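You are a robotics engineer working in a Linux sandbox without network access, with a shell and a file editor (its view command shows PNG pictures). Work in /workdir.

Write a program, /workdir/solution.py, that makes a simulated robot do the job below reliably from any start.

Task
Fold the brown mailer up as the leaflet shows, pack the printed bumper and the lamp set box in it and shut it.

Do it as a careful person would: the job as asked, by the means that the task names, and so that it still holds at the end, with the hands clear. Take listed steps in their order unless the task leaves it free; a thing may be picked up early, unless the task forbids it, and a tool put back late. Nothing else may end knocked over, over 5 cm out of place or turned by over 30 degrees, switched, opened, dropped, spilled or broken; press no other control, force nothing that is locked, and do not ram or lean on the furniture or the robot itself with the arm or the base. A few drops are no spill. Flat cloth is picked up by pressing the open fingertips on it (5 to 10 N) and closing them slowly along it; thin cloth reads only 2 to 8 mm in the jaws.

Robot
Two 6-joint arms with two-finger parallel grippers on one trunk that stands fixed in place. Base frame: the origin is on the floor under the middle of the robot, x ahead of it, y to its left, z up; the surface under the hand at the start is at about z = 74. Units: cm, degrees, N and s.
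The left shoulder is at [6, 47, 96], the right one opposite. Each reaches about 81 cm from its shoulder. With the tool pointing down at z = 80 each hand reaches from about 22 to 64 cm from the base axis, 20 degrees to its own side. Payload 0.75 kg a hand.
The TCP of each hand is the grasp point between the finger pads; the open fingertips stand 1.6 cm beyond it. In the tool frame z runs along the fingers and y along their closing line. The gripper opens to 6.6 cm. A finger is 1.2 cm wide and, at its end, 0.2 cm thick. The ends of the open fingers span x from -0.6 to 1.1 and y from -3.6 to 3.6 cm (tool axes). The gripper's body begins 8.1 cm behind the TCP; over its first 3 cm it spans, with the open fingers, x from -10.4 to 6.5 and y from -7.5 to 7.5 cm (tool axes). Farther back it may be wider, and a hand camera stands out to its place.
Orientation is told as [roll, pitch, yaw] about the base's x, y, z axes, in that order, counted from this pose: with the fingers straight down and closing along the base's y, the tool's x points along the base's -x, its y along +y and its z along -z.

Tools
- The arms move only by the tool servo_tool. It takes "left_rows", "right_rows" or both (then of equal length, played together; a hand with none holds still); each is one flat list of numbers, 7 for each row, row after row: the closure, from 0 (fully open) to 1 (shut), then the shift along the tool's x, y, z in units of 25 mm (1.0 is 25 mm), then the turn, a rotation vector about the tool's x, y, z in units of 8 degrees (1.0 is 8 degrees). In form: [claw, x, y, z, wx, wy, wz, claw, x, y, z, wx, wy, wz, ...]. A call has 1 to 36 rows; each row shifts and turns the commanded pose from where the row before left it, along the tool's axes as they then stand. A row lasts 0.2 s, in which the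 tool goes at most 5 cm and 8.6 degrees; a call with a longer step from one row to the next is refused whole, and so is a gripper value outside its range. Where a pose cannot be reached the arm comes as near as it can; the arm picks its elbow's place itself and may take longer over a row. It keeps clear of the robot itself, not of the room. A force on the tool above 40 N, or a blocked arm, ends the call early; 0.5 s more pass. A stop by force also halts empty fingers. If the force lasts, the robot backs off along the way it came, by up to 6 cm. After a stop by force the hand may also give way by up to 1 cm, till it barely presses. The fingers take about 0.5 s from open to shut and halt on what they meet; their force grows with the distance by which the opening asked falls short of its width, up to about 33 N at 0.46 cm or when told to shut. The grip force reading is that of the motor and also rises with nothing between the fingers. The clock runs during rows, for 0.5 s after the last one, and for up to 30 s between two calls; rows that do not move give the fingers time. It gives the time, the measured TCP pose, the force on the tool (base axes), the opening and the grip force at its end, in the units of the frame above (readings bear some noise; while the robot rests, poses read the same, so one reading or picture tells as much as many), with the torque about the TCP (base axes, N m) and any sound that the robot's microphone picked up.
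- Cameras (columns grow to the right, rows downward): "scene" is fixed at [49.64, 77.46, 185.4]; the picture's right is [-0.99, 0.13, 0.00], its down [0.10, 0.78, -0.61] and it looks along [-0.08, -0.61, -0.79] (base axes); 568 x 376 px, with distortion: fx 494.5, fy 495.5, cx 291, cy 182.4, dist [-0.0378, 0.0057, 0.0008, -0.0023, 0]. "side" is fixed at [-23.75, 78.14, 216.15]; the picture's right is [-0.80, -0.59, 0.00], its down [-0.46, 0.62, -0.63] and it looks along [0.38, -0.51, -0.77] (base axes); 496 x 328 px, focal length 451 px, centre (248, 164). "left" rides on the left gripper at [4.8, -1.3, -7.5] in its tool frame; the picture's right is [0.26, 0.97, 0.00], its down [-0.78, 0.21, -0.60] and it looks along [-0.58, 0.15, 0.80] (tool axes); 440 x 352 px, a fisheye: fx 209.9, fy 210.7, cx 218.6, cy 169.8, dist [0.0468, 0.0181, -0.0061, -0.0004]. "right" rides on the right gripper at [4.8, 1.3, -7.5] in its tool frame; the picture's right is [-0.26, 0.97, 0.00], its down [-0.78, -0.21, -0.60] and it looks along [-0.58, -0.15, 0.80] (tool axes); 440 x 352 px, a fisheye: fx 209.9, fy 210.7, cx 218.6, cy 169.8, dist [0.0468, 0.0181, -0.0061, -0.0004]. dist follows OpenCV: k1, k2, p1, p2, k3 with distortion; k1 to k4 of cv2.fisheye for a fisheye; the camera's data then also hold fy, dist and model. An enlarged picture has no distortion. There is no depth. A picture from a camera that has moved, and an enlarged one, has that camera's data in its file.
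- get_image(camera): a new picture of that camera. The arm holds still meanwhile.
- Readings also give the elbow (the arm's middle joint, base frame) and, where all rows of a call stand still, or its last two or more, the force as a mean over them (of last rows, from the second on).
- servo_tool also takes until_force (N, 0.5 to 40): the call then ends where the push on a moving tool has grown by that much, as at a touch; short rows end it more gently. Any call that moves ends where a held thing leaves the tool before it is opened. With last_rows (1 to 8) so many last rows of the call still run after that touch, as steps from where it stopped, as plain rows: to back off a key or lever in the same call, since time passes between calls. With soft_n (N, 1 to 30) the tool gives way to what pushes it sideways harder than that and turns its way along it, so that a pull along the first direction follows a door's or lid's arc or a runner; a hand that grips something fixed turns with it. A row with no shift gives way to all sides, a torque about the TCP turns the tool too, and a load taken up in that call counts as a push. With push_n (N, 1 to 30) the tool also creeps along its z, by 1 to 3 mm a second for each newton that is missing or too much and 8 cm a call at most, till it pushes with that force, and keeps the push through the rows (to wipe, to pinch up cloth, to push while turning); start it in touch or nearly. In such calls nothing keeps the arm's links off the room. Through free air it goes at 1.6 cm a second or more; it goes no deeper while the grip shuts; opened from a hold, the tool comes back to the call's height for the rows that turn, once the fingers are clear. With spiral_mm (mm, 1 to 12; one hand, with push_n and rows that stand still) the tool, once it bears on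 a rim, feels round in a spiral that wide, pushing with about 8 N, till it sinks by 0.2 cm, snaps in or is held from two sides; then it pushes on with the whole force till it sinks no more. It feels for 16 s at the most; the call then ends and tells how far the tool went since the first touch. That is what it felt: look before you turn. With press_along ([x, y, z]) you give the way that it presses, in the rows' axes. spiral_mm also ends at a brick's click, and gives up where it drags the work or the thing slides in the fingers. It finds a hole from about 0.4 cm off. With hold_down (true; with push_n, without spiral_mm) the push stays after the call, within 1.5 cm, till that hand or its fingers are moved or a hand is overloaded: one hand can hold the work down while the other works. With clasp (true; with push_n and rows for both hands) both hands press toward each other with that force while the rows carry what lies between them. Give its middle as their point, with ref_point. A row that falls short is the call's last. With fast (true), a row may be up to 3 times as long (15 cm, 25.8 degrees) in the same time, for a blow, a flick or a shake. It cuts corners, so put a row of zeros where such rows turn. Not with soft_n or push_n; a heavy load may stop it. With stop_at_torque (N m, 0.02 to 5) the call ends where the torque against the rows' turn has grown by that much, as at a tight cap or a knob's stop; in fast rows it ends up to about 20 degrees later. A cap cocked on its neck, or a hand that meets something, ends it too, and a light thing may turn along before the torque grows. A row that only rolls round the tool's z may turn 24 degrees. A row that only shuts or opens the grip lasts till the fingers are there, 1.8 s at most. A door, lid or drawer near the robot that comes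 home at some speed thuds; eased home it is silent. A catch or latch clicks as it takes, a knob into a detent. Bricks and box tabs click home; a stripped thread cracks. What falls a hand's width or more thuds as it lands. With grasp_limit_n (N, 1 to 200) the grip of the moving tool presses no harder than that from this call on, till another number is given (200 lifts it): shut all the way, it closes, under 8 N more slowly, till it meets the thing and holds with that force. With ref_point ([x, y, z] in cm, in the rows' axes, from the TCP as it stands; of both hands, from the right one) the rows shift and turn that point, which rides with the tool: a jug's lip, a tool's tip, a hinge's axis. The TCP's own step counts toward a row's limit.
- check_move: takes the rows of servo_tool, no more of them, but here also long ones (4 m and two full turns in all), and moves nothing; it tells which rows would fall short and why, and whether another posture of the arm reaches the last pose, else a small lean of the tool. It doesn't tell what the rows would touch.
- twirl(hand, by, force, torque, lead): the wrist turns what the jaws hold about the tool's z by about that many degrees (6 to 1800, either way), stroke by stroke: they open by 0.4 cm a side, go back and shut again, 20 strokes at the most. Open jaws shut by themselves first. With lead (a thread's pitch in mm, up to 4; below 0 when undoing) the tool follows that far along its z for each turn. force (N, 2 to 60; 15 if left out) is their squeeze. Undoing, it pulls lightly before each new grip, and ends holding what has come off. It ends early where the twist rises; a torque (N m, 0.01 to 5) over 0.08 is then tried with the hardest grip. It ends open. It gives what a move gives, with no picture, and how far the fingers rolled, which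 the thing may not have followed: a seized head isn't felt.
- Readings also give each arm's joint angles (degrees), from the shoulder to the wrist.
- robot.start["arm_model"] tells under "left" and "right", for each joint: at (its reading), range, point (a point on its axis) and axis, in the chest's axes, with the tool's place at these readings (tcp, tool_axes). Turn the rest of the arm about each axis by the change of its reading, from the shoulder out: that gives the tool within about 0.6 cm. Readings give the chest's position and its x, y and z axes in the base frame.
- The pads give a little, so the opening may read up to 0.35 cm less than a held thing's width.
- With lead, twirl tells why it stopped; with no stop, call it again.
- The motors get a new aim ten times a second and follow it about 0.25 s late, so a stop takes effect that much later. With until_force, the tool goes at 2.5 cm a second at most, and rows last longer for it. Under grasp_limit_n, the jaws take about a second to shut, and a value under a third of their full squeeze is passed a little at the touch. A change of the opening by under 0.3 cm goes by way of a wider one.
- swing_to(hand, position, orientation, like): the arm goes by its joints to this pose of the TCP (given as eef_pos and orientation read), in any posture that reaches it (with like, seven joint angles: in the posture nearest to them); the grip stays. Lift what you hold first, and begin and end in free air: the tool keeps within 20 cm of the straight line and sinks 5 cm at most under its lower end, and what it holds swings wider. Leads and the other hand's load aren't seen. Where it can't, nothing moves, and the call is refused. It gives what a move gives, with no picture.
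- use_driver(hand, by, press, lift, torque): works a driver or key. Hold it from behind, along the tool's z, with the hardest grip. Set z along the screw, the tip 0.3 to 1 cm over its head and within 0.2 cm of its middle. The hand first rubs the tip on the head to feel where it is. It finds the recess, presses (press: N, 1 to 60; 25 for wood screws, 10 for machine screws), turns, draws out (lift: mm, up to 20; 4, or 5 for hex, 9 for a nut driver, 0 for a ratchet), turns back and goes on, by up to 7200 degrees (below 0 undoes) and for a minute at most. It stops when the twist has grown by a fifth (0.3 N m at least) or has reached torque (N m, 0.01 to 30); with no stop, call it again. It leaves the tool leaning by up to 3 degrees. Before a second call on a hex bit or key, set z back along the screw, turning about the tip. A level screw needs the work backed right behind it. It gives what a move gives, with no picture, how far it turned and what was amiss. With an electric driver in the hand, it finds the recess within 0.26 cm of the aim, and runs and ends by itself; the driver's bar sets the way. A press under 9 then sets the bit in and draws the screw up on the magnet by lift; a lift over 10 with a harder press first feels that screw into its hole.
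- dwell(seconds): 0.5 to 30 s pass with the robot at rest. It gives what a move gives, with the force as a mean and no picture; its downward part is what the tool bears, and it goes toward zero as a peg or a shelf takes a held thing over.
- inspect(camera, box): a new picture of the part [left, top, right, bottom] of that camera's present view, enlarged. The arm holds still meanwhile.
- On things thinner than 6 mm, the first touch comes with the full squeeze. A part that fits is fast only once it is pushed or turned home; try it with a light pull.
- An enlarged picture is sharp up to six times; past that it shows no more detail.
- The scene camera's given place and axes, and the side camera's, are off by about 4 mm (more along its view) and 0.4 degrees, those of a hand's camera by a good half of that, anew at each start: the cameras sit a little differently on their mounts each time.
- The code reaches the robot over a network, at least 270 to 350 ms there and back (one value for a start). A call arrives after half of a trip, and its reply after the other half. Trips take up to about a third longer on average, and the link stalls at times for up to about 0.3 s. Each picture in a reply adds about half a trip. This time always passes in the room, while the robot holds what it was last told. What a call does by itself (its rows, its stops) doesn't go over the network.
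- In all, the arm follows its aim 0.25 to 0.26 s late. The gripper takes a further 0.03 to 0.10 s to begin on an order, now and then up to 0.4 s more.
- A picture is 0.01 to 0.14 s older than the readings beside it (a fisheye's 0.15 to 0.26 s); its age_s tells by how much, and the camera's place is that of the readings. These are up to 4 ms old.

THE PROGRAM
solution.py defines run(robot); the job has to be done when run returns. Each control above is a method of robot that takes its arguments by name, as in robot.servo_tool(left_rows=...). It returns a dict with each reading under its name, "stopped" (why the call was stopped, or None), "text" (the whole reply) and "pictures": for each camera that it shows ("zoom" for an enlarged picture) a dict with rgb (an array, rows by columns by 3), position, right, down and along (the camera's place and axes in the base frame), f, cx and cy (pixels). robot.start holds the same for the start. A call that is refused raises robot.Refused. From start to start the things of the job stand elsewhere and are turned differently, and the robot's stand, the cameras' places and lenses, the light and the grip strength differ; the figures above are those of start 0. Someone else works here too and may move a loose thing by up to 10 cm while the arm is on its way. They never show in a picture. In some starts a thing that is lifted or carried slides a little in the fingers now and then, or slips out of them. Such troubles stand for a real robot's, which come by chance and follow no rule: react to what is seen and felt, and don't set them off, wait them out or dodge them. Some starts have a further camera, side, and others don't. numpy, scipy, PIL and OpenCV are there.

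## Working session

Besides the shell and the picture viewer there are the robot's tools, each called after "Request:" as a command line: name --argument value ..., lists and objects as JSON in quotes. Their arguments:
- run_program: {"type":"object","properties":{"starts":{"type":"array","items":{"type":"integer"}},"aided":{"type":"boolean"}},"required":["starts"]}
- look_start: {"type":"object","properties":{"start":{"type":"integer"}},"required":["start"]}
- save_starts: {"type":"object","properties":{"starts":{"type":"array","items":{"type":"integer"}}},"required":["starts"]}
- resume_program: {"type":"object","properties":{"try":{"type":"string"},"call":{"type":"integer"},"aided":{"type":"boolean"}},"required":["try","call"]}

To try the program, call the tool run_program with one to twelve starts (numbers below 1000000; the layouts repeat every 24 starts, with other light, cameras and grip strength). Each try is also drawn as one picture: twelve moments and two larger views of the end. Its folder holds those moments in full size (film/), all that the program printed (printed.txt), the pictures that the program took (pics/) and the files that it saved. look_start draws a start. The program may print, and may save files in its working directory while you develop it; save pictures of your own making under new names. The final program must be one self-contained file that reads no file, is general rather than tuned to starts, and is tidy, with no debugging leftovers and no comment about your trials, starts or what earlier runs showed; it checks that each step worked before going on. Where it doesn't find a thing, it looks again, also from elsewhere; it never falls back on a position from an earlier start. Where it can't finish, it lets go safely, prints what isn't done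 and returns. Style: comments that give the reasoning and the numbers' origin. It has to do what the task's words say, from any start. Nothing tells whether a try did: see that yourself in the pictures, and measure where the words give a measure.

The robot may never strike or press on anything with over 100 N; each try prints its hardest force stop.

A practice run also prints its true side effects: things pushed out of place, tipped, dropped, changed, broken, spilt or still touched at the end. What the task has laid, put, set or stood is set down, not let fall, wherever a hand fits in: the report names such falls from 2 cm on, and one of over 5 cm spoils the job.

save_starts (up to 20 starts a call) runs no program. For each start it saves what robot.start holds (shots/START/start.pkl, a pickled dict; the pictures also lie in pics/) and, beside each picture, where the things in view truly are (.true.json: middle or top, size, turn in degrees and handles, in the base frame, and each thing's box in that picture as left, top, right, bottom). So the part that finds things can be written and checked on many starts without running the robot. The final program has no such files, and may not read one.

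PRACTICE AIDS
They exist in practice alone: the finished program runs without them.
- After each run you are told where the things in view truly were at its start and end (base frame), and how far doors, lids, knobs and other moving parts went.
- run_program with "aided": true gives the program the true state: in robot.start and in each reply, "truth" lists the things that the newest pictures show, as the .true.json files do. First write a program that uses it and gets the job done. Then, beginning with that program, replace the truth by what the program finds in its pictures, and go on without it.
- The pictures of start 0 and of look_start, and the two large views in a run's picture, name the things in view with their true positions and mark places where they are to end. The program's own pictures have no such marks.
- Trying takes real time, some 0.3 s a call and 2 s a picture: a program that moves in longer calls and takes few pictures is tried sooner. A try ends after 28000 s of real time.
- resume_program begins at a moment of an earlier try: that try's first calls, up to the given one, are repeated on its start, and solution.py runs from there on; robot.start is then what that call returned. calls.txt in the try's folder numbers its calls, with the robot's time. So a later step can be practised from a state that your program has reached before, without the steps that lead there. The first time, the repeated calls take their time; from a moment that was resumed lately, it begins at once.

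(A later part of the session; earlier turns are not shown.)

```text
truly, parts that move: brown mailer left wall top turns from 90 (shut) to 0 (open) degrees: -0 at the start, -0 to 0.8 on the way, 0.7 at the end; brown mailer left outer wall turns from 90 (shut) to 0 (open) degrees: -0 at the start, -0 to 3.2 on the way, 0.4 at the end; brown mailer left inner wall turns from 90 (shut) to 0 (open) degrees: -0 at the start, -0 to 0.6 on the way, 0.5 at the end; brown mailer left front ear turns from 90 (shut) to 0 (open) degrees: -0 at the start, -37.4 to 172 on the way, 100.3 at the end; brown mailer left back ear turns from 90 (shut) to 0 (open) degrees: 0 at the start, -74.9 to 110.1 on the way, 61.6 at the end; brown mailer front wall turns from 90 (shut) to 0 (open) degrees: 0 at the start, 0 to 140 on the way, 85.5 at the end; brown mailer back wall turns from 90 (shut) to 0 (open) degrees: -0 at the start, -0 to 148 on the way, 76 at the end; brown mailer left lid wing turns from 90 (shut) to 0 (open) degrees: 0 at the start, 0 to 0.1 on the way, 0.1 at the end

start 12: the program ran to its end; ended at 892 s after 434 calls; force stops 0; side effects: none; picture: runs/067_start12/film.png
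truly, at the start (base frame, cm): brown mailer middle [34.9, -3.2, 74.1], turned -111.0 degrees; printed bumper middle [41.5, 21.8, 74.8], turned 5.0 degrees; brown mailer inside top [35.3, -3.3, 74.3], turned -111.0 degrees; lamp set box middle [31.8, -30.3, 74.9], turned -34.0 degrees; brown mailer left front ear middle [31.5, 9.7, 74.1], turned to -0.0 degrees (shut 90.0, open 0.0); brown mailer left outer wall middle [39.2, 7.8, 74.1], turned to -0.0 degrees (shut 90.0, open 0.0); brown mailer left wall top middle [40.4, 10.8, 74.1], turned to -0.0 degrees (shut 90.0, open 0.0); brown mailer right back ear middle [38.4, -16.1, 74.1], turned to 0.0 degrees (shut 90.0, open 0.0); brown mailer left inner wall middle [41.5, 13.7, 74.1], turned to -0.0 degrees (shut 90.0, open 0.0); brown mailer front wall middle [27.5, -0.3, 74.1], turned to 0.0 degrees (shut 90.0, open 0.0); brown mailer right wall top middle [29.4, -17.1, 74.1], turned to -0.0 degrees (shut 90.0, open 0.0); brown mailer right outer wall middle [30.6, -14.1, 74.1], turned to -0.0 degrees (shut 90.0, open 0.0); brown mailer right inner wall middle [28.3, -20.1, 74.1], turned to -0.0 degrees (shut 90.0, open 0.0); brown mailer right lid wing middle [46.2, -18.1, 74.1], turned to 0.0 degrees (shut 90.0, open 0.0); brown mailer left back ear middle [46.2, 3.9, 74.1], turned to 0.0 degrees (shut 90.0, open 0.0); brown mailer back wall middle [42.4, -6.1, 74.1], turned to -0.0 degrees (shut 90.0, open 0.0)
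truly, at the end (base frame, cm): brown mailer middle [38.1, -0.5, 74.1], turned -87.0 degrees; lamp set box middle [40.5, -3.2, 75.2], turned 90.0 degrees; brown mailer right wall top middle [38.5, -9.0, 80.0], turned to 80.7 degrees (shut 90.0, open 0.0); brown mailer right outer wall middle [38.5, -9.4, 77.1], turned to 89.6 degrees (shut 90.0, open 0.0); brown mailer right inner wall middle [38.5, -8.7, 77.2], turned to 98.5 degrees (shut 90.0, open 0.0); brown mailer left wall top middle [37.8, 8.0, 80.0], turned to 80.5 degrees (shut 90.0, open 0.0); brown mailer left outer wall middle [37.7, 8.3, 77.1], turned to 89.6 degrees (shut 90.0, open 0.0); brown mailer left inner wall middle [37.8, 7.6, 77.2], turned to 98.7 degrees (shut 90.0, open 0.0); brown mailer left lid wing middle [37.9, 7.0, 77.6], turned to 94.2 degrees (shut 90.0, open 0.0); brown mailer lid middle [38.2, -0.5, 79.7], turned to 91.6 degrees (shut 90.0, open 0.0); beadlock ring middle [35.5, 42.5, 74.3], turned -90.0 degrees; brown mailer tuck flap middle [33.3, -0.8, 77.0], turned to 87.8 degrees (shut 90.0, open 0.0); brown mailer front wall middle [32.9, -0.8, 77.0], turned to 88.0 degrees (shut 90.0, open 0.0); brown mailer back wall middle [43.2, -0.3, 77.1], turned to 90.9 degrees (shut 90.0, open 0.0); centre cap middle [27.5, 44.5, 74.5], turned -90.0 degrees; front rim half middle [45.0, 42.5, 75.3], turned -75.0 degrees
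truly, parts that move: brown mailer left front ear turns from 90 (shut) to 0 (open) degrees: -0 at the start, -39.3 to 172 on the way, 89.5 at the end; brown mailer left outer wall turns from 90 (shut) to 0 (open) degrees: -0 at the start, -0.1 to 90.7 on the way, 89.6 at the end; brown mailer left wall top turns from 90 (shut) to 0 (open) degrees: -0 at the start, -1.2 to 97.9 on the way, 80.5 at the end; brown mailer right back ear turns from 90 (shut) to 0 (open) degrees: 0 at the start, -22.5 to 172 on the way, 91.1 at the end; brown mailer left inner wall turns from 90 (shut) to 0 (open) degrees: -0 at the start, -0 to 109 on the way, 98.7 at the end; brown mailer front wall turns from 90 (shut) to 0 (open) degrees: 0 at the start, 0 to 139.8 on the way, 88 at the end; brown mailer right wall top turns from 90 (shut) to 0 (open) degrees: -0 at the start, -0.7 to 97.4 on the way, 80.7 at the end; brown mailer right outer wall turns from 90 (shut) to 0 (open) degrees: -0 at the start, -9.3 to 91 on the way, 89.6 at the end

start 14: the program ran to its end; ended at 877 s after 422 calls; force stops 0; side effects: none; picture: runs/067_start14/film.png
truly, at the start (base frame, cm): brown mailer middle [35.6, -12.5, 74.1], turned -100.0 degrees; printed bumper middle [40.7, 13.5, 74.8], turned 171.0 degrees; brown mailer inside top [36.0, -12.6, 74.3], turned -100.0 degrees; lamp set box middle [53.9, -33.5, 74.9], turned 38.0 degrees; brown mailer left inner wall middle [38.8, 5.3, 74.1], turned to -0.0 degrees (shut 90.0, open 0.0); brown mailer left wall top middle [38.3, 2.2, 74.1], turned to -0.0 degrees (shut 90.0, open 0.0); brown mailer left outer wall middle [37.7, -1.0, 74.1], turned to -0.0 degrees (shut 90.0, open 0.0); brown mailer left front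 ear middle [29.7, -0.6, 74.1], turned to -0.0 degrees (shut 90.0, open 0.0); brown mailer left back ear middle [45.3, -3.4, 74.1], turned to 0.0 degrees (shut 90.0, open 0.0); brown mailer right inner wall middle [32.4, -30.4, 74.1], turned to -0.0 degrees (shut 90.0, open 0.0); brown mailer right wall top middle [32.9, -27.3, 74.1], turned to -0.0 degrees (shut 90.0, open 0.0); brown mailer front wall middle [27.7, -11.1, 74.1], turned to 0.0 degrees (shut 90.0, open 0.0); brown mailer right back ear middle [41.5, -24.5, 74.1], turned to 0.0 degrees (shut 90.0, open 0.0); brown mailer right outer wall middle [33.5, -24.1, 74.1], turned to -0.0 degrees (shut 90.0, open 0.0); brown mailer right lid wing middle [49.6, -25.0, 74.1], turned to 0.0 degrees (shut 90.0, open 0.0); brown mailer left lid wing middle [53.1, -5.7, 74.1], turned to 0.0 degrees (shut 90.0, open 0.0)
truly, at the end (base frame, cm): brown mailer middle [37.8, -0.4, 74.1], turned -88.0 degrees; printed bumper middle [36.4, -0.9, 75.1], turned 90.0 degrees; brown mailer inside top [38.2, -0.4, 74.3], turned -88.0 degrees; lamp set box middle [40.1, -2.9, 75.2], turned 90.0 degrees; brown mailer right wall top middle [38.1, -8.9, 80.0], turned to 84.1 degrees (shut 90.0, open 0.0); brown mailer right outer wall middle [38.1, -9.3, 77.1], turned to 89.6 degrees (shut 90.0, open 0.0); brown mailer right inner wall middle [38.1, -8.6, 77.2], turned to 95.2 degrees (shut 90.0, open 0.0); brown mailer right front ear middle [35.2, -9.0, 77.0], turned to 89.9 degrees (shut 90.0, open 0.0); brown mailer right lid wing middle [38.5, -7.7, 77.6], turned to 99.9 degrees (shut 90.0, open 0.0); brown mailer left wall top middle [37.5, 8.1, 80.0], turned to 82.7 degrees (shut 90.0, open 0.0); centre cap middle [32.5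, 39.5, 74.5], turned -90.0 degrees; brown mailer left outer wall middle [37.5, 8.4, 77.1], turned to 89.5 degrees (shut 90.0, open 0.0); brown mailer left inner wall middle [37.5, 7.7, 77.2], turned to 96.5 degrees (shut 90.0, open 0.0); beadlock ring middle [40.5, 37.5, 74.3], turned -90.0 degrees; brown mailer lid middle [38.1, -0.4, 79.7], turned to 94.0 degrees (shut 90.0, open 0.0); brown mailer left lid wing middle [37.9, 7.1, 77.6], turned to 94.2 degrees (shut 90.0, open 0.0)
truly, parts that move: brown mailer left inner wall turns from 90 (shut) to 0 (open) degrees: -0 at the start, -0 to 110.1 on the way, 96.5 at the end; brown mailer left wall top turns from 90 (shut) to 0 (open) degrees: -0 at the start, -1 to 98.1 on the way, 82.7 at the end; brown mailer left outer wall turns from 90 (shut) to 0 (open) degrees: -0 at the start, -0 to 90.6 on the way, 89.5 at the end; brown mailer left front ear turns from 90 (shut) to 0 (open) degrees: -0 at the start, -39 to 172 on the way, 89.5 at the end; brown mailer left back ear turns from 90 (shut) to 0 (open) degrees: 0 at the start, -74.5 to 172 on the way, 89.4 at the end; brown mailer right inner wall turns from 90 (shut) to 0 (open) degrees: -0 at the start, -0 to 111.1 on the way, 95.2 at the end; brown mailer right wall top turns from 90 (shut) to 0 (open) degrees: -0 at the start, -0.5 to 98 on the way, 84.1 at the end; brown mailer front wall turns from 90 (shut) to 0 (open) degrees: 0 at the start, -0.1 to 140.2 on the way, 88.7 at the end

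start 17: the program ran to its end; ended at 351 s after 178 calls; force stops 0; side effects: mailer front is still touched; picture: runs/067_start17/film.png
truly, at the start (base frame, cm): brown mailer middle [34.3, -2.3, 74.1], turned -84.0 degrees; printed bumper middle [43.9, 26.1, 74.8], turned 50.0 degrees; brown mailer inside top [34.7, -2.2, 74.3], turned -84.0 degrees; lamp set box middle [49.0, -30.9, 74.9], turned -170.0 degrees; brown mailer left inner wall middle [32.4, 15.8, 74.1], turned to -0.0 degrees (shut 90.0, open 0.0); brown mailer left back ear middle [41.0, 9.3, 74.1], turned to 0.0 degrees (shut 90.0, open 0.0); brown mailer left wall top middle [32.7, 12.6, 74.1], turned to -0.0 degrees (shut 90.0, open 0.0); brown mailer left outer wall middle [33.1, 9.4, 74.1], turned to -0.0 degrees (shut 90.0, open 0.0); brown mailer left lid wing middle [49.1, 9.2, 74.1], turned to 0.0 degrees (shut 90.0, open 0.0); brown mailer right inner wall middle [36.3, -20.3, 74.1], turned to -0.0 degrees (shut 90.0, open 0.0); brown mailer right wall top middle [35.9, -17.2, 74.1], turned to -0.0 degrees (shut 90.0, open 0.0); brown mailer right outer wall middle [35.6, -14.0, 74.1], turned to -0.0 degrees (shut 90.0, open 0.0); brown mailer left front ear middle [25.3, 7.6, 74.1], turned to -0.0 degrees (shut 90.0, open 0.0); brown mailer right back ear middle [43.3, -12.1, 74.1], turned to 0.0 degrees (shut 90.0, open 0.0); brown mailer right front ear middle [27.6, -13.8, 74.1], turned to -0.0 degrees (shut 90.0, open 0.0); brown mailer back wall middle [42.3, -1.4, 74.1], turned to -0.0 degrees (shut 90.0, open 0.0)
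truly, at the end (base frame, cm): brown mailer middle [42.1, -0.4, 74.2], turned -98.0 degrees; printed bumper middle [51.7, 23.6, 74.9], turned -89.0 degrees; brown mailer inside top [42.5, -0.4, 74.3], turned -98.0 degrees; lamp set box middle [49.0, -30.9, 74.9], turned -170.0 degrees; brown mailer front wall middle [36.8, 0.4, 77.0], turned to 86.4 degrees (shut 90.0, open 0.0); brown mailer left inner wall middle [44.5, 17.6, 74.3], turned to 0.6 degrees (shut 90.0, open 0.0); brown mailer left back ear middle [47.9, 9.4, 77.0], turned to 27.7 degrees (shut 90.0, open 0.0); brown mailer left wall top middle [44.1, 14.5, 74.2], turned to 0.8 degrees (shut 90.0, open 0.0); brown mailer right front ear middle [35.3, -10.3, 76.9], turned to -1.0 degrees (shut 90.0, open 0.0); brown mailer left outer wall middle [43.7, 11.3, 74.2], turned to 0.5 degrees (shut 90.0, open 0.0); brown mailer left lid wing middle [49.7, 8.5, 84.9], turned to 0.2 degrees (shut 90.0, open 0.0); brown mailer right outer wall middle [40.5, -12.0, 74.2], turned to 0.0 degrees (shut 90.0, open 0.0); brown mailer back wall middle [47.5, -1.1, 77.1], turned to 84.0 degrees (shut 90.0, open 0.0); brown mailer left front ear middle [40.1, 8.1, 77.0], turned to 100.1 degrees (shut 90.0, open 0.0); brown mailer right wall top middle [40.1, -15.2, 74.2], turned to 0.9 degrees (shut 90.0, open 0.0); brown mailer right back ear middle [46.5, -11.7, 76.8], turned to -12.2 degrees (shut 90.0, open 0.0)
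truly, parts that move: brown mailer left inner wall turns from 90 (shut) to 0 (open) degrees: -0 at the start, -0 to 0.6 on the way, 0.6 at the end; brown mailer left back ear turns from 90 (shut) to 0 (open) degrees: 0 at the start, -74 to 99.9 on the way, 27.7 at the end; brown mailer left wall top turns from 90 (shut) to 0 (open) degrees: -0 at the start, -0 to 0.9 on the way, 0.8 at the end; brown mailer left outer wall turns from 90 (shut) to 0 (open) degrees: -0 at the start, -0 to 2.1 on the way, 0.5 at the end; brown mailer left lid wing turns from 90 (shut) to 0 (open) degrees: 0 at the start, 0 to 0.2 on the way, 0.2 at the end; brown mailer right inner wall turns from 90 (shut) to 0 (open) degrees: -0 at the start, -0 to 7.2 on the way, 0.8 at the end; brown mailer right wall top turns from 90 (shut) to 0 (open) degrees: -0 at the start, -0.6 to 5.5 on the way, 0.9 at the end; brown mailer right outer wall turns from 90 (shut) to 0 (open) degrees: -0 at the start, -16.4 to 2.6 on the way, 0 at the end

start 19: the program ran to its end; ended at 390 s after 201 calls; force stops 0; side effects: mailer front is still touched; picture: runs/067_start19/film.png
truly, at the start (base frame, cm): brown mailer middle [46.2, 12.6, 74.1], turned -176.0 degrees; printed bumper middle [43.4, 37.0, 74.8], turned 115.0 degrees; brown mailer inside top [46.2, 12.2, 74.3], turned -176.0 degrees; lamp set box middle [57.8, -23.7, 74.9], turned -38.0 degrees; brown mailer right lid wing middle [37.5, -4.1, 74.1], turned to 0.0 degrees (shut 90.0, open 0.0); brown mailer right back ear middle [36.0, 3.9, 74.1], turned to 0.0 degrees (shut 90.0, open 0.0); brown mailer tuck flap middle [47.8, -10.8, 74.1], turned to -0.0 degrees (shut 90.0, open 0.0); brown mailer lid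 middle [47.3, -3.3, 74.1], turned to -0.0 degrees (shut 90.0, open 0.0); brown mailer back wall middle [46.7, 4.5, 74.1], turned to -0.0 degrees (shut 90.0, open 0.0); brown mailer right outer wall middle [34.4, 11.7, 74.1], turned to -0.0 degrees (shut 90.0, open 0.0); brown mailer right wall top middle [31.2, 11.5, 74.1], turned to -0.0 degrees (shut 90.0, open 0.0); brown mailer right inner wall middle [28.1, 11.3, 74.1], turned to -0.0 degrees (shut 90.0, open 0.0); brown mailer left lid wing middle [57.1, -2.7, 74.1], turned to 0.0 degrees (shut 90.0, open 0.0); brown mailer right front ear middle [34.9, 19.7, 74.1], turned to -0.0 degrees (shut 90.0, open 0.0); brown mailer left back ear middle [57.4, 5.4, 74.1], turned to 0.0 degrees (shut 90.0, open 0.0); brown mailer front wall middle [45.6, 20.6, 74.1], turned to 0.0 degrees (shut 90.0, open 0.0)
truly, at the end (base frame, cm): brown mailer middle [42.4, 0.4, 74.1], turned -93.0 degrees; printed bumper middle [43.4, 37.0, 74.8], turned 115.0 degrees; brown mailer inside top [42.8, 0.4, 74.3], turned -93.0 degrees; lamp set box middle [57.8, -23.7, 74.9], turned -38.0 degrees; brown mailer front wall middle [37.0, 0.7, 77.0], turned to 85.4 degrees (shut 90.0, open 0.0); brown mailer left inner wall middle [43.4, 18.5, 74.3], turned to 0.7 degrees (shut 90.0, open 0.0); brown mailer right front ear middle [36.4, -10.0, 76.9], turned to -1.0 degrees (shut 90.0, open 0.0); brown mailer left wall top middle [43.2, 15.3, 74.2], turned to 0.9 degrees (shut 90.0, open 0.0); brown mailer left back ear middle [47.1, 9.1, 77.6], turned to 76.5 degrees (shut 90.0, open 0.0); brown mailer left outer wall middle [43.0, 12.1, 74.2], turned to 0.3 degrees (shut 90.0, open 0.0); brown mailer left lid wing middle [52.4, 9.6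, 84.0], turned to 0.3 degrees (shut 90.0, open 0.0); brown mailer right outer wall middle [41.7, -11.4, 74.2], turned to 0.0 degrees (shut 90.0, open 0.0); brown mailer left front ear middle [39.6, 8.6, 77.1], turned to 100.7 degrees (shut 90.0, open 0.0); brown mailer back wall middle [48.7, 0.0, 76.8], turned to 65.9 degrees (shut 90.0, open 0.0); brown mailer right wall top middle [41.5, -14.6, 74.2], turned to 1.0 degrees (shut 90.0, open 0.0); brown mailer right back ear middle [48.4, -10.7, 76.5], turned to -9.6 degrees (shut 90.0, open 0.0)
truly, parts that move: brown mailer right lid wing turns from 90 (shut) to 0 (open) degrees: 0 at the start, 0 to 1.4 on the way, 1.1 at the end; brown mailer right back ear turns from 90 (shut) to 0 (open) degrees: 0 at the start, -27.8 to 2 on the way, -9.6 at the end; brown mailer tuck flap turns from 90 (shut) to 0 (open) degrees: -0 at the start, -0 to 0.2 on the way, 0.2 at the end; brown mailer lid turns from 90 (shut) to 0 (open) degrees: -0 at the start, -0.4 to 0.3 on the way, -0 at the end; brown mailer back wall turns from 90 (shut) to 0 (open) degrees: -0 at the start, -0.1 to 148.3 on the way, 65.9 at the end; brown mailer right outer wall turns from 90 (shut) to 0 (open) degrees: -0 at the start, -19.4 to 2.7 on the way, 0 at the end; brown mailer right wall top turns from 90 (shut) to 0 (open) degrees: -0 at the start, -0.6 to 6.4 on the way, 1 at the end; brown mailer right inner wall turns from 90 (shut) to 0 (open) degrees: -0 at the start, -0 to 8.5 on the way, 0.9 at the end

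start 20: the program ran to its end; ended at 895 s after 461 calls; force stops 1, the hardest at 47 N; side effects: none; picture: runs/067_start20/film.png
truly, at the start (base frame, cm): brown mailer middle [31.3, -2.0, 74.1], turned -71.0 degrees; printed bumper middle [24.5, 24.6, 74.8], turned -27.0 degrees; brown mailer inside top [31.7, -1.9, 74.3], turned -71.0 degrees; lamp set box middle [27.0, -28.6, 74.9], turned 114.0 degrees; brown mailer right inner wall middle [37.1, -19.2, 74.1], turned to -0.0 degrees (shut 90.0, open 0.0); brown mailer right wall top middle [36.1, -16.2, 74.1], turned to -0.0 degrees (shut 90.0, open 0.0); brown mailer right outer wall middle [35.1, -13.2, 74.1], turned to -0.0 degrees (shut 90.0, open 0.0); brown mailer left back ear middle [35.4, 10.7, 74.1], turned to 0.0 degrees (shut 90.0, open 0.0); brown mailer right back ear middle [42.3, -9.7, 74.1], turned to 0.0 degrees (shut 90.0, open 0.0); brown mailer left wall top middle [26.6, 12.2, 74.1], turned to -0.0 degrees (shut 90.0, open 0.0); brown mailer left inner wall middle [25.6, 15.2, 74.1], turned to -0.0 degrees (shut 90.0, open 0.0); brown mailer left outer wall middle [27.6, 9.1, 74.1], turned to -0.0 degrees (shut 90.0, open 0.0); brown mailer right front ear middle [27.3, -14.7, 74.1], turned to -0.0 degrees (shut 90.0, open 0.0); brown mailer left lid wing middle [43.4, 12.4, 74.1], turned to 0.0 degrees (shut 90.0, open 0.0); brown mailer right lid wing middle [49.6, -6.2, 74.1], turned to 0.0 degrees (shut 90.0, open 0.0); brown mailer left front ear middle [20.4, 5.6, 74.1], turned to -0.0 degrees (shut 90.0, open 0.0)
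truly, at the end (base frame, cm): brown mailer middle [38.4, -0.5, 74.1], turned -90.0 degrees; printed bumper middle [36.9, -1.1, 75.1], turned -91.0 degrees; brown mailer inside top [38.8, -0.5, 74.3], turned -90.0 degrees; lamp set box middle [40.3, -3.5, 75.2], turned 88.0 degrees; brown mailer right wall top middle [38.5, -9.0, 80.0], turned to 83.8 degrees (shut 90.0, open 0.0); brown mailer right outer wall middle [38.5, -9.3, 77.1], turned to 89.6 degrees (shut 90.0, open 0.0); brown mailer right inner wall middle [38.5, -8.6, 77.2], turned to 95.5 degrees (shut 90.0, open 0.0); brown mailer right lid wing middle [38.6, -7.8, 77.6], turned to 99.7 degrees (shut 90.0, open 0.0); brown mailer left wall top middle [38.4, 8.0, 80.0], turned to 82.7 degrees (shut 90.0, open 0.0); brown mailer left outer wall middle [38.4, 8.4, 77.1], turned to 89.6 degrees (shut 90.0, open 0.0); brown mailer left inner wall middle [38.4, 7.7, 77.2], turned to 96.5 degrees (shut 90.0, open 0.0); brown mailer left lid wing middle [38.5, 7.1, 77.6], turned to 93.7 degrees (shut 90.0, open 0.0); brown mailer lid middle [38.5, -0.5, 79.7], turned to 91.4 degrees (shut 90.0, open 0.0); beadlock ring middle [30.5, 42.5, 74.3], turned -90.0 degrees; front rim half middle [40.0, 42.5, 75.3], turned -75.0 degrees; brown mailer back wall middle [43.5, -0.5, 77.1], turned to 91.2 degrees (shut 90.0, open 0.0)
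truly, parts that move: brown mailer right inner wall turns from 90 (shut) to 0 (open) degrees: -0 at the start, -0 to 108.9 on the way, 95.5 at the end; brown mailer right wall top turns from 90 (shut) to 0 (open) degrees: -0 at the start, -0.6 to 97.6 on the way, 83.8 at the end; brown mailer right outer wall turns from 90 (shut) to 0 (open) degrees: -0 at the start, -5.8 to 90.8 on the way, 89.6 at the end; brown mailer left back ear turns from 90 (shut) to 0 (open) degrees: 0 at the start, -74.6 to 172 on the way, 89.5 at the end; brown mailer right back ear turns from 90 (shut) to 0 (open) degrees: 0 at the start, -19.9 to 172 on the way, 91.1 at the end; brown mailer left wall top turns from 90 (shut) to 0 (open) degrees: -0 at the start, -0 to 97.3 on the way, 82.7 at the end; brown mailer left inner wall turns from 90 (shut) to 0 (open) degrees: -0 at the start, -0 to 108.5 on the way, 96.5 at the end; brown mailer left outer wall turns from 90 (shut) to 0 (open) degrees: -0 at the start, -0 to 91.1 on the way, 89.6 at the end

start 21: the program ran to its end; ended at 865 s after 439 calls; force stops 0; side effects: none; picture: runs/067_start21/film.png
truly, at the start (base frame, cm): brown mailer middle [34.4, 7.7, 74.1], turned -93.0 degrees; printed bumper middle [42.8, 48.3, 74.8], turned 20.0 degrees; brown mailer inside top [34.8, 7.7, 74.3], turned -93.0 degrees; lamp set box middle [38.8, -25.7, 74.9], turned -124.0 degrees; brown mailer right front ear middle [26.0, -2.7, 74.1], turned to -0.0 degrees (shut 90.0, open 0.0); brown mailer right wall top middle [33.7, -7.3, 74.1], turned to -0.0 degrees (shut 90.0, open 0.0); brown mailer right outer wall middle [33.8, -4.0, 74.1], turned to -0.0 degrees (shut 90.0, open 0.0); brown mailer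 right inner wall middle [33.5, -10.4, 74.1], turned to -0.0 degrees (shut 90.0, open 0.0); brown mailer front wall middle [26.4, 8.1, 74.1], turned to 0.0 degrees (shut 90.0, open 0.0); brown mailer right back ear middle [41.8, -3.4, 74.1], turned to 0.0 degrees (shut 90.0, open 0.0); brown mailer left inner wall middle [35.2, 25.8, 74.1], turned to -0.0 degrees (shut 90.0, open 0.0); brown mailer left wall top middle [35.1, 22.7, 74.1], turned to -0.0 degrees (shut 90.0, open 0.0); brown mailer left outer wall middle [34.9, 19.4, 74.1], turned to -0.0 degrees (shut 90.0, open 0.0); brown mailer left back ear middle [42.8, 18.0, 74.1], turned to 0.0 degrees (shut 90.0, open 0.0); brown mailer back wall middle [42.4, 7.3, 74.1], turned to -0.0 degrees (shut 90.0, open 0.0); brown mailer left front ear middle [27.0, 18.8, 74.1], turned to -0.0 degrees (shut 90.0, open 0.0)
truly, at the end (base frame, cm): brown mailer middle [37.1, -0.7, 74.1], turned -88.0 degrees; printed bumper middle [35.6, -0.9, 75.1], turned -88.0 degrees; brown mailer right wall top middle [37.4, -9.2, 80.0], turned to 79.9 degrees (shut 90.0, open 0.0); brown mailer right outer wall middle [37.4, -9.6, 77.1], turned to 89.6 degrees (shut 90.0, open 0.0); brown mailer right inner wall middle [37.4, -8.8, 77.3], turned to 99.3 degrees (shut 90.0, open 0.0); brown mailer right front ear middle [34.5, -9.3, 76.9], turned to 89.6 degrees (shut 90.0, open 0.0); brown mailer right lid wing middle [37.7, -8.1, 77.6], turned to 96.8 degrees (shut 90.0, open 0.0); brown mailer left wall top middle [36.8, 7.8, 80.0], turned to 85.6 degrees (shut 90.0, open 0.0); brown mailer left outer wall middle [36.8, 8.1, 77.1], turned to 89.5 degrees (shut 90.0, open 0.0); brown mailer left inner wall middle [36.8, 7.4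, 77.2], turned to 93.7 degrees (shut 90.0, open 0.0); brown mailer left lid wing middle [37.2, 6.8, 77.6], turned to 94.2 degrees (shut 90.0, open 0.0); brown mailer lid middle [37.4, -0.7, 79.7], turned to 94.0 degrees (shut 90.0, open 0.0); brown mailer tuck flap middle [32.3, -0.9, 77.0], turned to 85.3 degrees (shut 90.0, open 0.0); brown mailer front wall middle [31.9, -0.9, 77.0], turned to 89.0 degrees (shut 90.0, open 0.0); brown mailer back wall middle [42.3, -0.5, 77.1], turned to 88.5 degrees (shut 90.0, open 0.0); beadlock ring middle [35.5, 57.5, 74.3], turned -90.0 degrees
truly, parts that move: brown mailer right front ear turns from 90 (shut) to 0 (open) degrees: -0 at the start, -6.4 to 172 on the way, 89.6 at the end; brown mailer right wall top turns from 90 (shut) to 0 (open) degrees: -0 at the start, -2.2 to 80.4 on the way, 79.9 at the end; brown mailer right outer wall turns from 90 (shut) to 0 (open) degrees: -0 at the start, -10.3 to 90.8 on the way, 89.6 at the end; brown mailer right inner wall turns from 90 (shut) to 0 (open) degrees: -0 at the start, -0 to 110.2 on the way, 99.3 at the end; brown mailer front wall turns from 90 (shut) to 0 (open) degrees: 0 at the start, -0.1 to 139.2 on the way, 89 at the end; brown mailer right back ear turns from 90 (shut) to 0 (open) degrees: 0 at the start, -21.5 to 172 on the way, 91.1 at the end; brown mailer left inner wall turns from 90 (shut) to 0 (open) degrees: -0 at the start, -0 to 109.2 on the way, 93.7 at the end; brown mailer left wall top turns from 90 (shut) to 0 (open) degrees: -0 at the start, -1.3 to 94.1 on the way, 85.6 at the end

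start 23: the program ran to its end; ended at 960 s after 469 calls; force stops 2, the hardest at 48 N; side effects: none; picture: runs/067_start23/film.png
truly, at the start (base frame, cm): brown mailer middle [34.7, 4.3, 74.1], turned 166.0 degrees; printed bumper middle [30.8, 33.9, 74.8], turned -56.0 degrees; brown mailer inside top [34.6, 3.9, 74.3], turned 166.0 degrees; lamp set box middle [34.0, -32.3, 74.9], turned 17.0 degrees; brown mailer lid middle [30.8, -11.2, 74.1], turned to -0.0 degrees (shut 90.0, open 0.0); brown mailer tuck flap middle [29.0, -18.4, 74.1], turned to -0.0 degrees (shut 90.0, open 0.0); brown mailer left lid wing middle [40.3, -13.6, 74.1], turned to 0.0 degrees (shut 90.0, open 0.0); brown mailer back wall middle [32.7, -3.5, 74.1], turned to -0.0 degrees (shut 90.0, open 0.0); brown mailer front wall middle [36.6, 12.1, 74.1], turned to 0.0 degrees (shut 90.0, open 0.0); brown mailer right lid wing middle [21.3, -8.8, 74.1], turned to 0.0 degrees (shut 90.0, open 0.0); brown mailer left back ear middle [43.2, -6.0, 74.1], turned to 0.0 degrees (shut 90.0, open 0.0); brown mailer left front ear middle [47.0, 9.4, 74.1], turned to -0.0 degrees (shut 90.0, open 0.0); brown mailer right front ear middle [26.1, 14.6, 74.1], turned to -0.0 degrees (shut 90.0, open 0.0); brown mailer right back ear middle [22.3, -0.8, 74.1], turned to 0.0 degrees (shut 90.0, open 0.0); brown mailer left outer wall middle [46.1, 1.5, 74.1], turned to -0.0 degrees (shut 90.0, open 0.0); brown mailer right outer wall middle [23.3, 7.2, 74.1], turned to -0.0 degrees (shut 90.0, open 0.0)
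truly, at the end (base frame, cm): brown mailer middle [38.1, -0.7, 74.1], turned -88.0 degrees; brown mailer inside top [38.5, -0.7, 74.3], turned -88.0 degrees; lamp set box middle [40.3, -2.9, 75.2], turned 93.0 degrees; brown mailer right wall top middle [38.4, -9.3, 80.0], turned to 84.9 degrees (shut 90.0, open 0.0); brown mailer right outer wall middle [38.4, -9.6, 77.1], turned to 89.6 degrees (shut 90.0, open 0.0); brown mailer right inner wall middle [38.3, -8.9, 77.2], turned to 94.4 degrees (shut 90.0, open 0.0); brown mailer right lid wing middle [38.5, -8.2, 77.6], turned to 95.5 degrees (shut 90.0, open 0.0); brown mailer left wall top middle [37.9, 7.8, 80.0], turned to 89.4 degrees (shut 90.0, open 0.0); brown mailer left outer wall middle [37.9, 8.1, 77.1], turned to 89.5 degrees (shut 90.0, open 0.0); brown mailer left inner wall middle [37.9, 7.4, 77.1], turned to 89.9 degrees (shut 90.0, open 0.0); brown mailer left lid wing middle [38.1, 6.9, 77.6], turned to 91.1 degrees (shut 90.0, open 0.0); brown mailer lid middle [38.2, -0.7, 79.7], turned to 91.8 degrees (shut 90.0, open 0.0); brown mailer tuck flap middle [33.3, -0.9, 77.0], turned to 87.7 degrees (shut 90.0, open 0.0); brown mailer front wall middle [32.9, -0.9, 77.0], turned to 89.0 degrees (shut 90.0, open 0.0); brown mailer back wall middle [43.2, -0.6, 77.1], turned to 90.7 degrees (shut 90.0, open 0.0); beadlock ring middle [30.5, 47.5, 74.3], turned -90.0 degrees
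truly, parts that move: brown mailer lid turns from 90 (shut) to 0 (open) degrees: -0 at the start, -62.9 to 92 on the way, 91.8 at the end; brown mailer tuck flap turns from 90 (shut) to 0 (open) degrees: -0 at the start, -0 to 120.4 on the way, 87.7 at the end; brown mailer left lid wing turns from 90 (shut) to 0 (open) degrees: 0 at the start, 0 to 172 on the way, 91.1 at the end; brown mailer back wall turns from 90 (shut) to 0 (open) degrees: -0 at the start, -0.1 to 148.7 on the way, 90.7 at the end; brown mailer front wall turns from 90 (shut) to 0 (open) degrees: 0 at the start, -0.1 to 140.3 on the way, 89 at the end; brown mailer right lid wing turns from 90 (shut) to 0 (open) degrees: 0 at the start, 0 to 172 on the way, 95.5 at the end; brown mailer left back ear turns from 90 (shut) to 0 (open) degrees: 0 at the start, -74.6 to 172 on the way, 89.5 at the end; brown mailer left front ear turns from 90 (shut) to 0 (open) degrees: -0 at the start, -39.4 to 172 on the way, 89.5 at the end
```

```bash
cd /workdir; for d in runs/067_*; do echo $d $(grep -c "REFRESH FAILED" $d/log.txt) $(grep -E "UNFINISHED|DONE" $d/log.txt) $(grep STATE $d/log.txt | tail -1 | cut -c1-120); done
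```

```text
runs/067_start10 0 DONE STATE B91 F89 Lbe90 Lfe90 Li99 Lo90 Lt80 Lw95 Rbe90 Rfe90 Ri97 Ro90 Rt82 Rw100 lid92 tuck88 (array([37.2, -1.5, 74.1]
runs/067_start11 0 UNFINISHED the left back ear is not folded in STATE B76 F86 Lbe62 Lfe100 Rbe-13 Rfe-1 Rt1 Rw1 (array([42.8, 0.6, 74.2]), -7.0, 0)
runs/067_start12 0 DONE STATE B91 F88 Lbe90 Lfe90 Li99 Lo90 Lt80 Lw94 Rbe91 Rfe90 Ri98 Ro90 Rt81 Rw100 lid92 tuck88 (array([38.1, -0.5, 74.1]
runs/067_start14 0 DONE STATE B88 F89 Lbe89 Lfe90 Li96 Lo90 Lt83 Lw94 Rbe90 Rfe90 Ri95 Ro90 Rt84 Rw100 lid94 tuck85 (array([37.8, -0.4, 74.1]
runs/067_start17 0 UNFINISHED the left back ear is not folded in STATE B84 F86 Lbe28 Lfe100 Rbe-12 Rfe-1 Rw1 (array([42.1, -0.4, 74.2]), -8.0, 0)
runs/067_start19 0 UNFINISHED the left back ear is not folded in STATE B66 F85 Lbe76 Lfe101 Rbe-10 Rfe-1 Rt1 Rw1 (array([42.4, 0.4, 74.1]), -3.0, 0)
runs/067_start20 0 DONE STATE B91 F89 Lbe90 Lfe90 Li96 Lo90 Lt83 Lw94 Rbe91 Rfe90 Ri96 Ro90 Rt84 Rw100 lid91 tuck88 (array([38.4, -0.5, 74.1]
runs/067_start21 0 DONE STATE B88 F89 Lbe89 Lfe90 Li94 Lo90 Lt86 Lw94 Rbe91 Rfe90 Ri99 Ro90 Rt80 Rw97 lid94 tuck85 (array([37.1, -0.7, 74.1])
runs/067_start23 0 DONE STATE B91 F89 Lbe90 Lfe90 Li90 Lo90 Lt89 Lw91 Rbe91 Rfe90 Ri94 Ro90 Rt85 Rw96 lid92 tuck88 (array([38.1, -0.7, 74.1])
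runs/067_start4 0 UNFINISHED the left back ear is not folded in STATE B63 F86 Lbe78 Lfe100 Rfe-1 Rw1 (array([42.4, 0.3, 74.2]), -7.0, 0)
```

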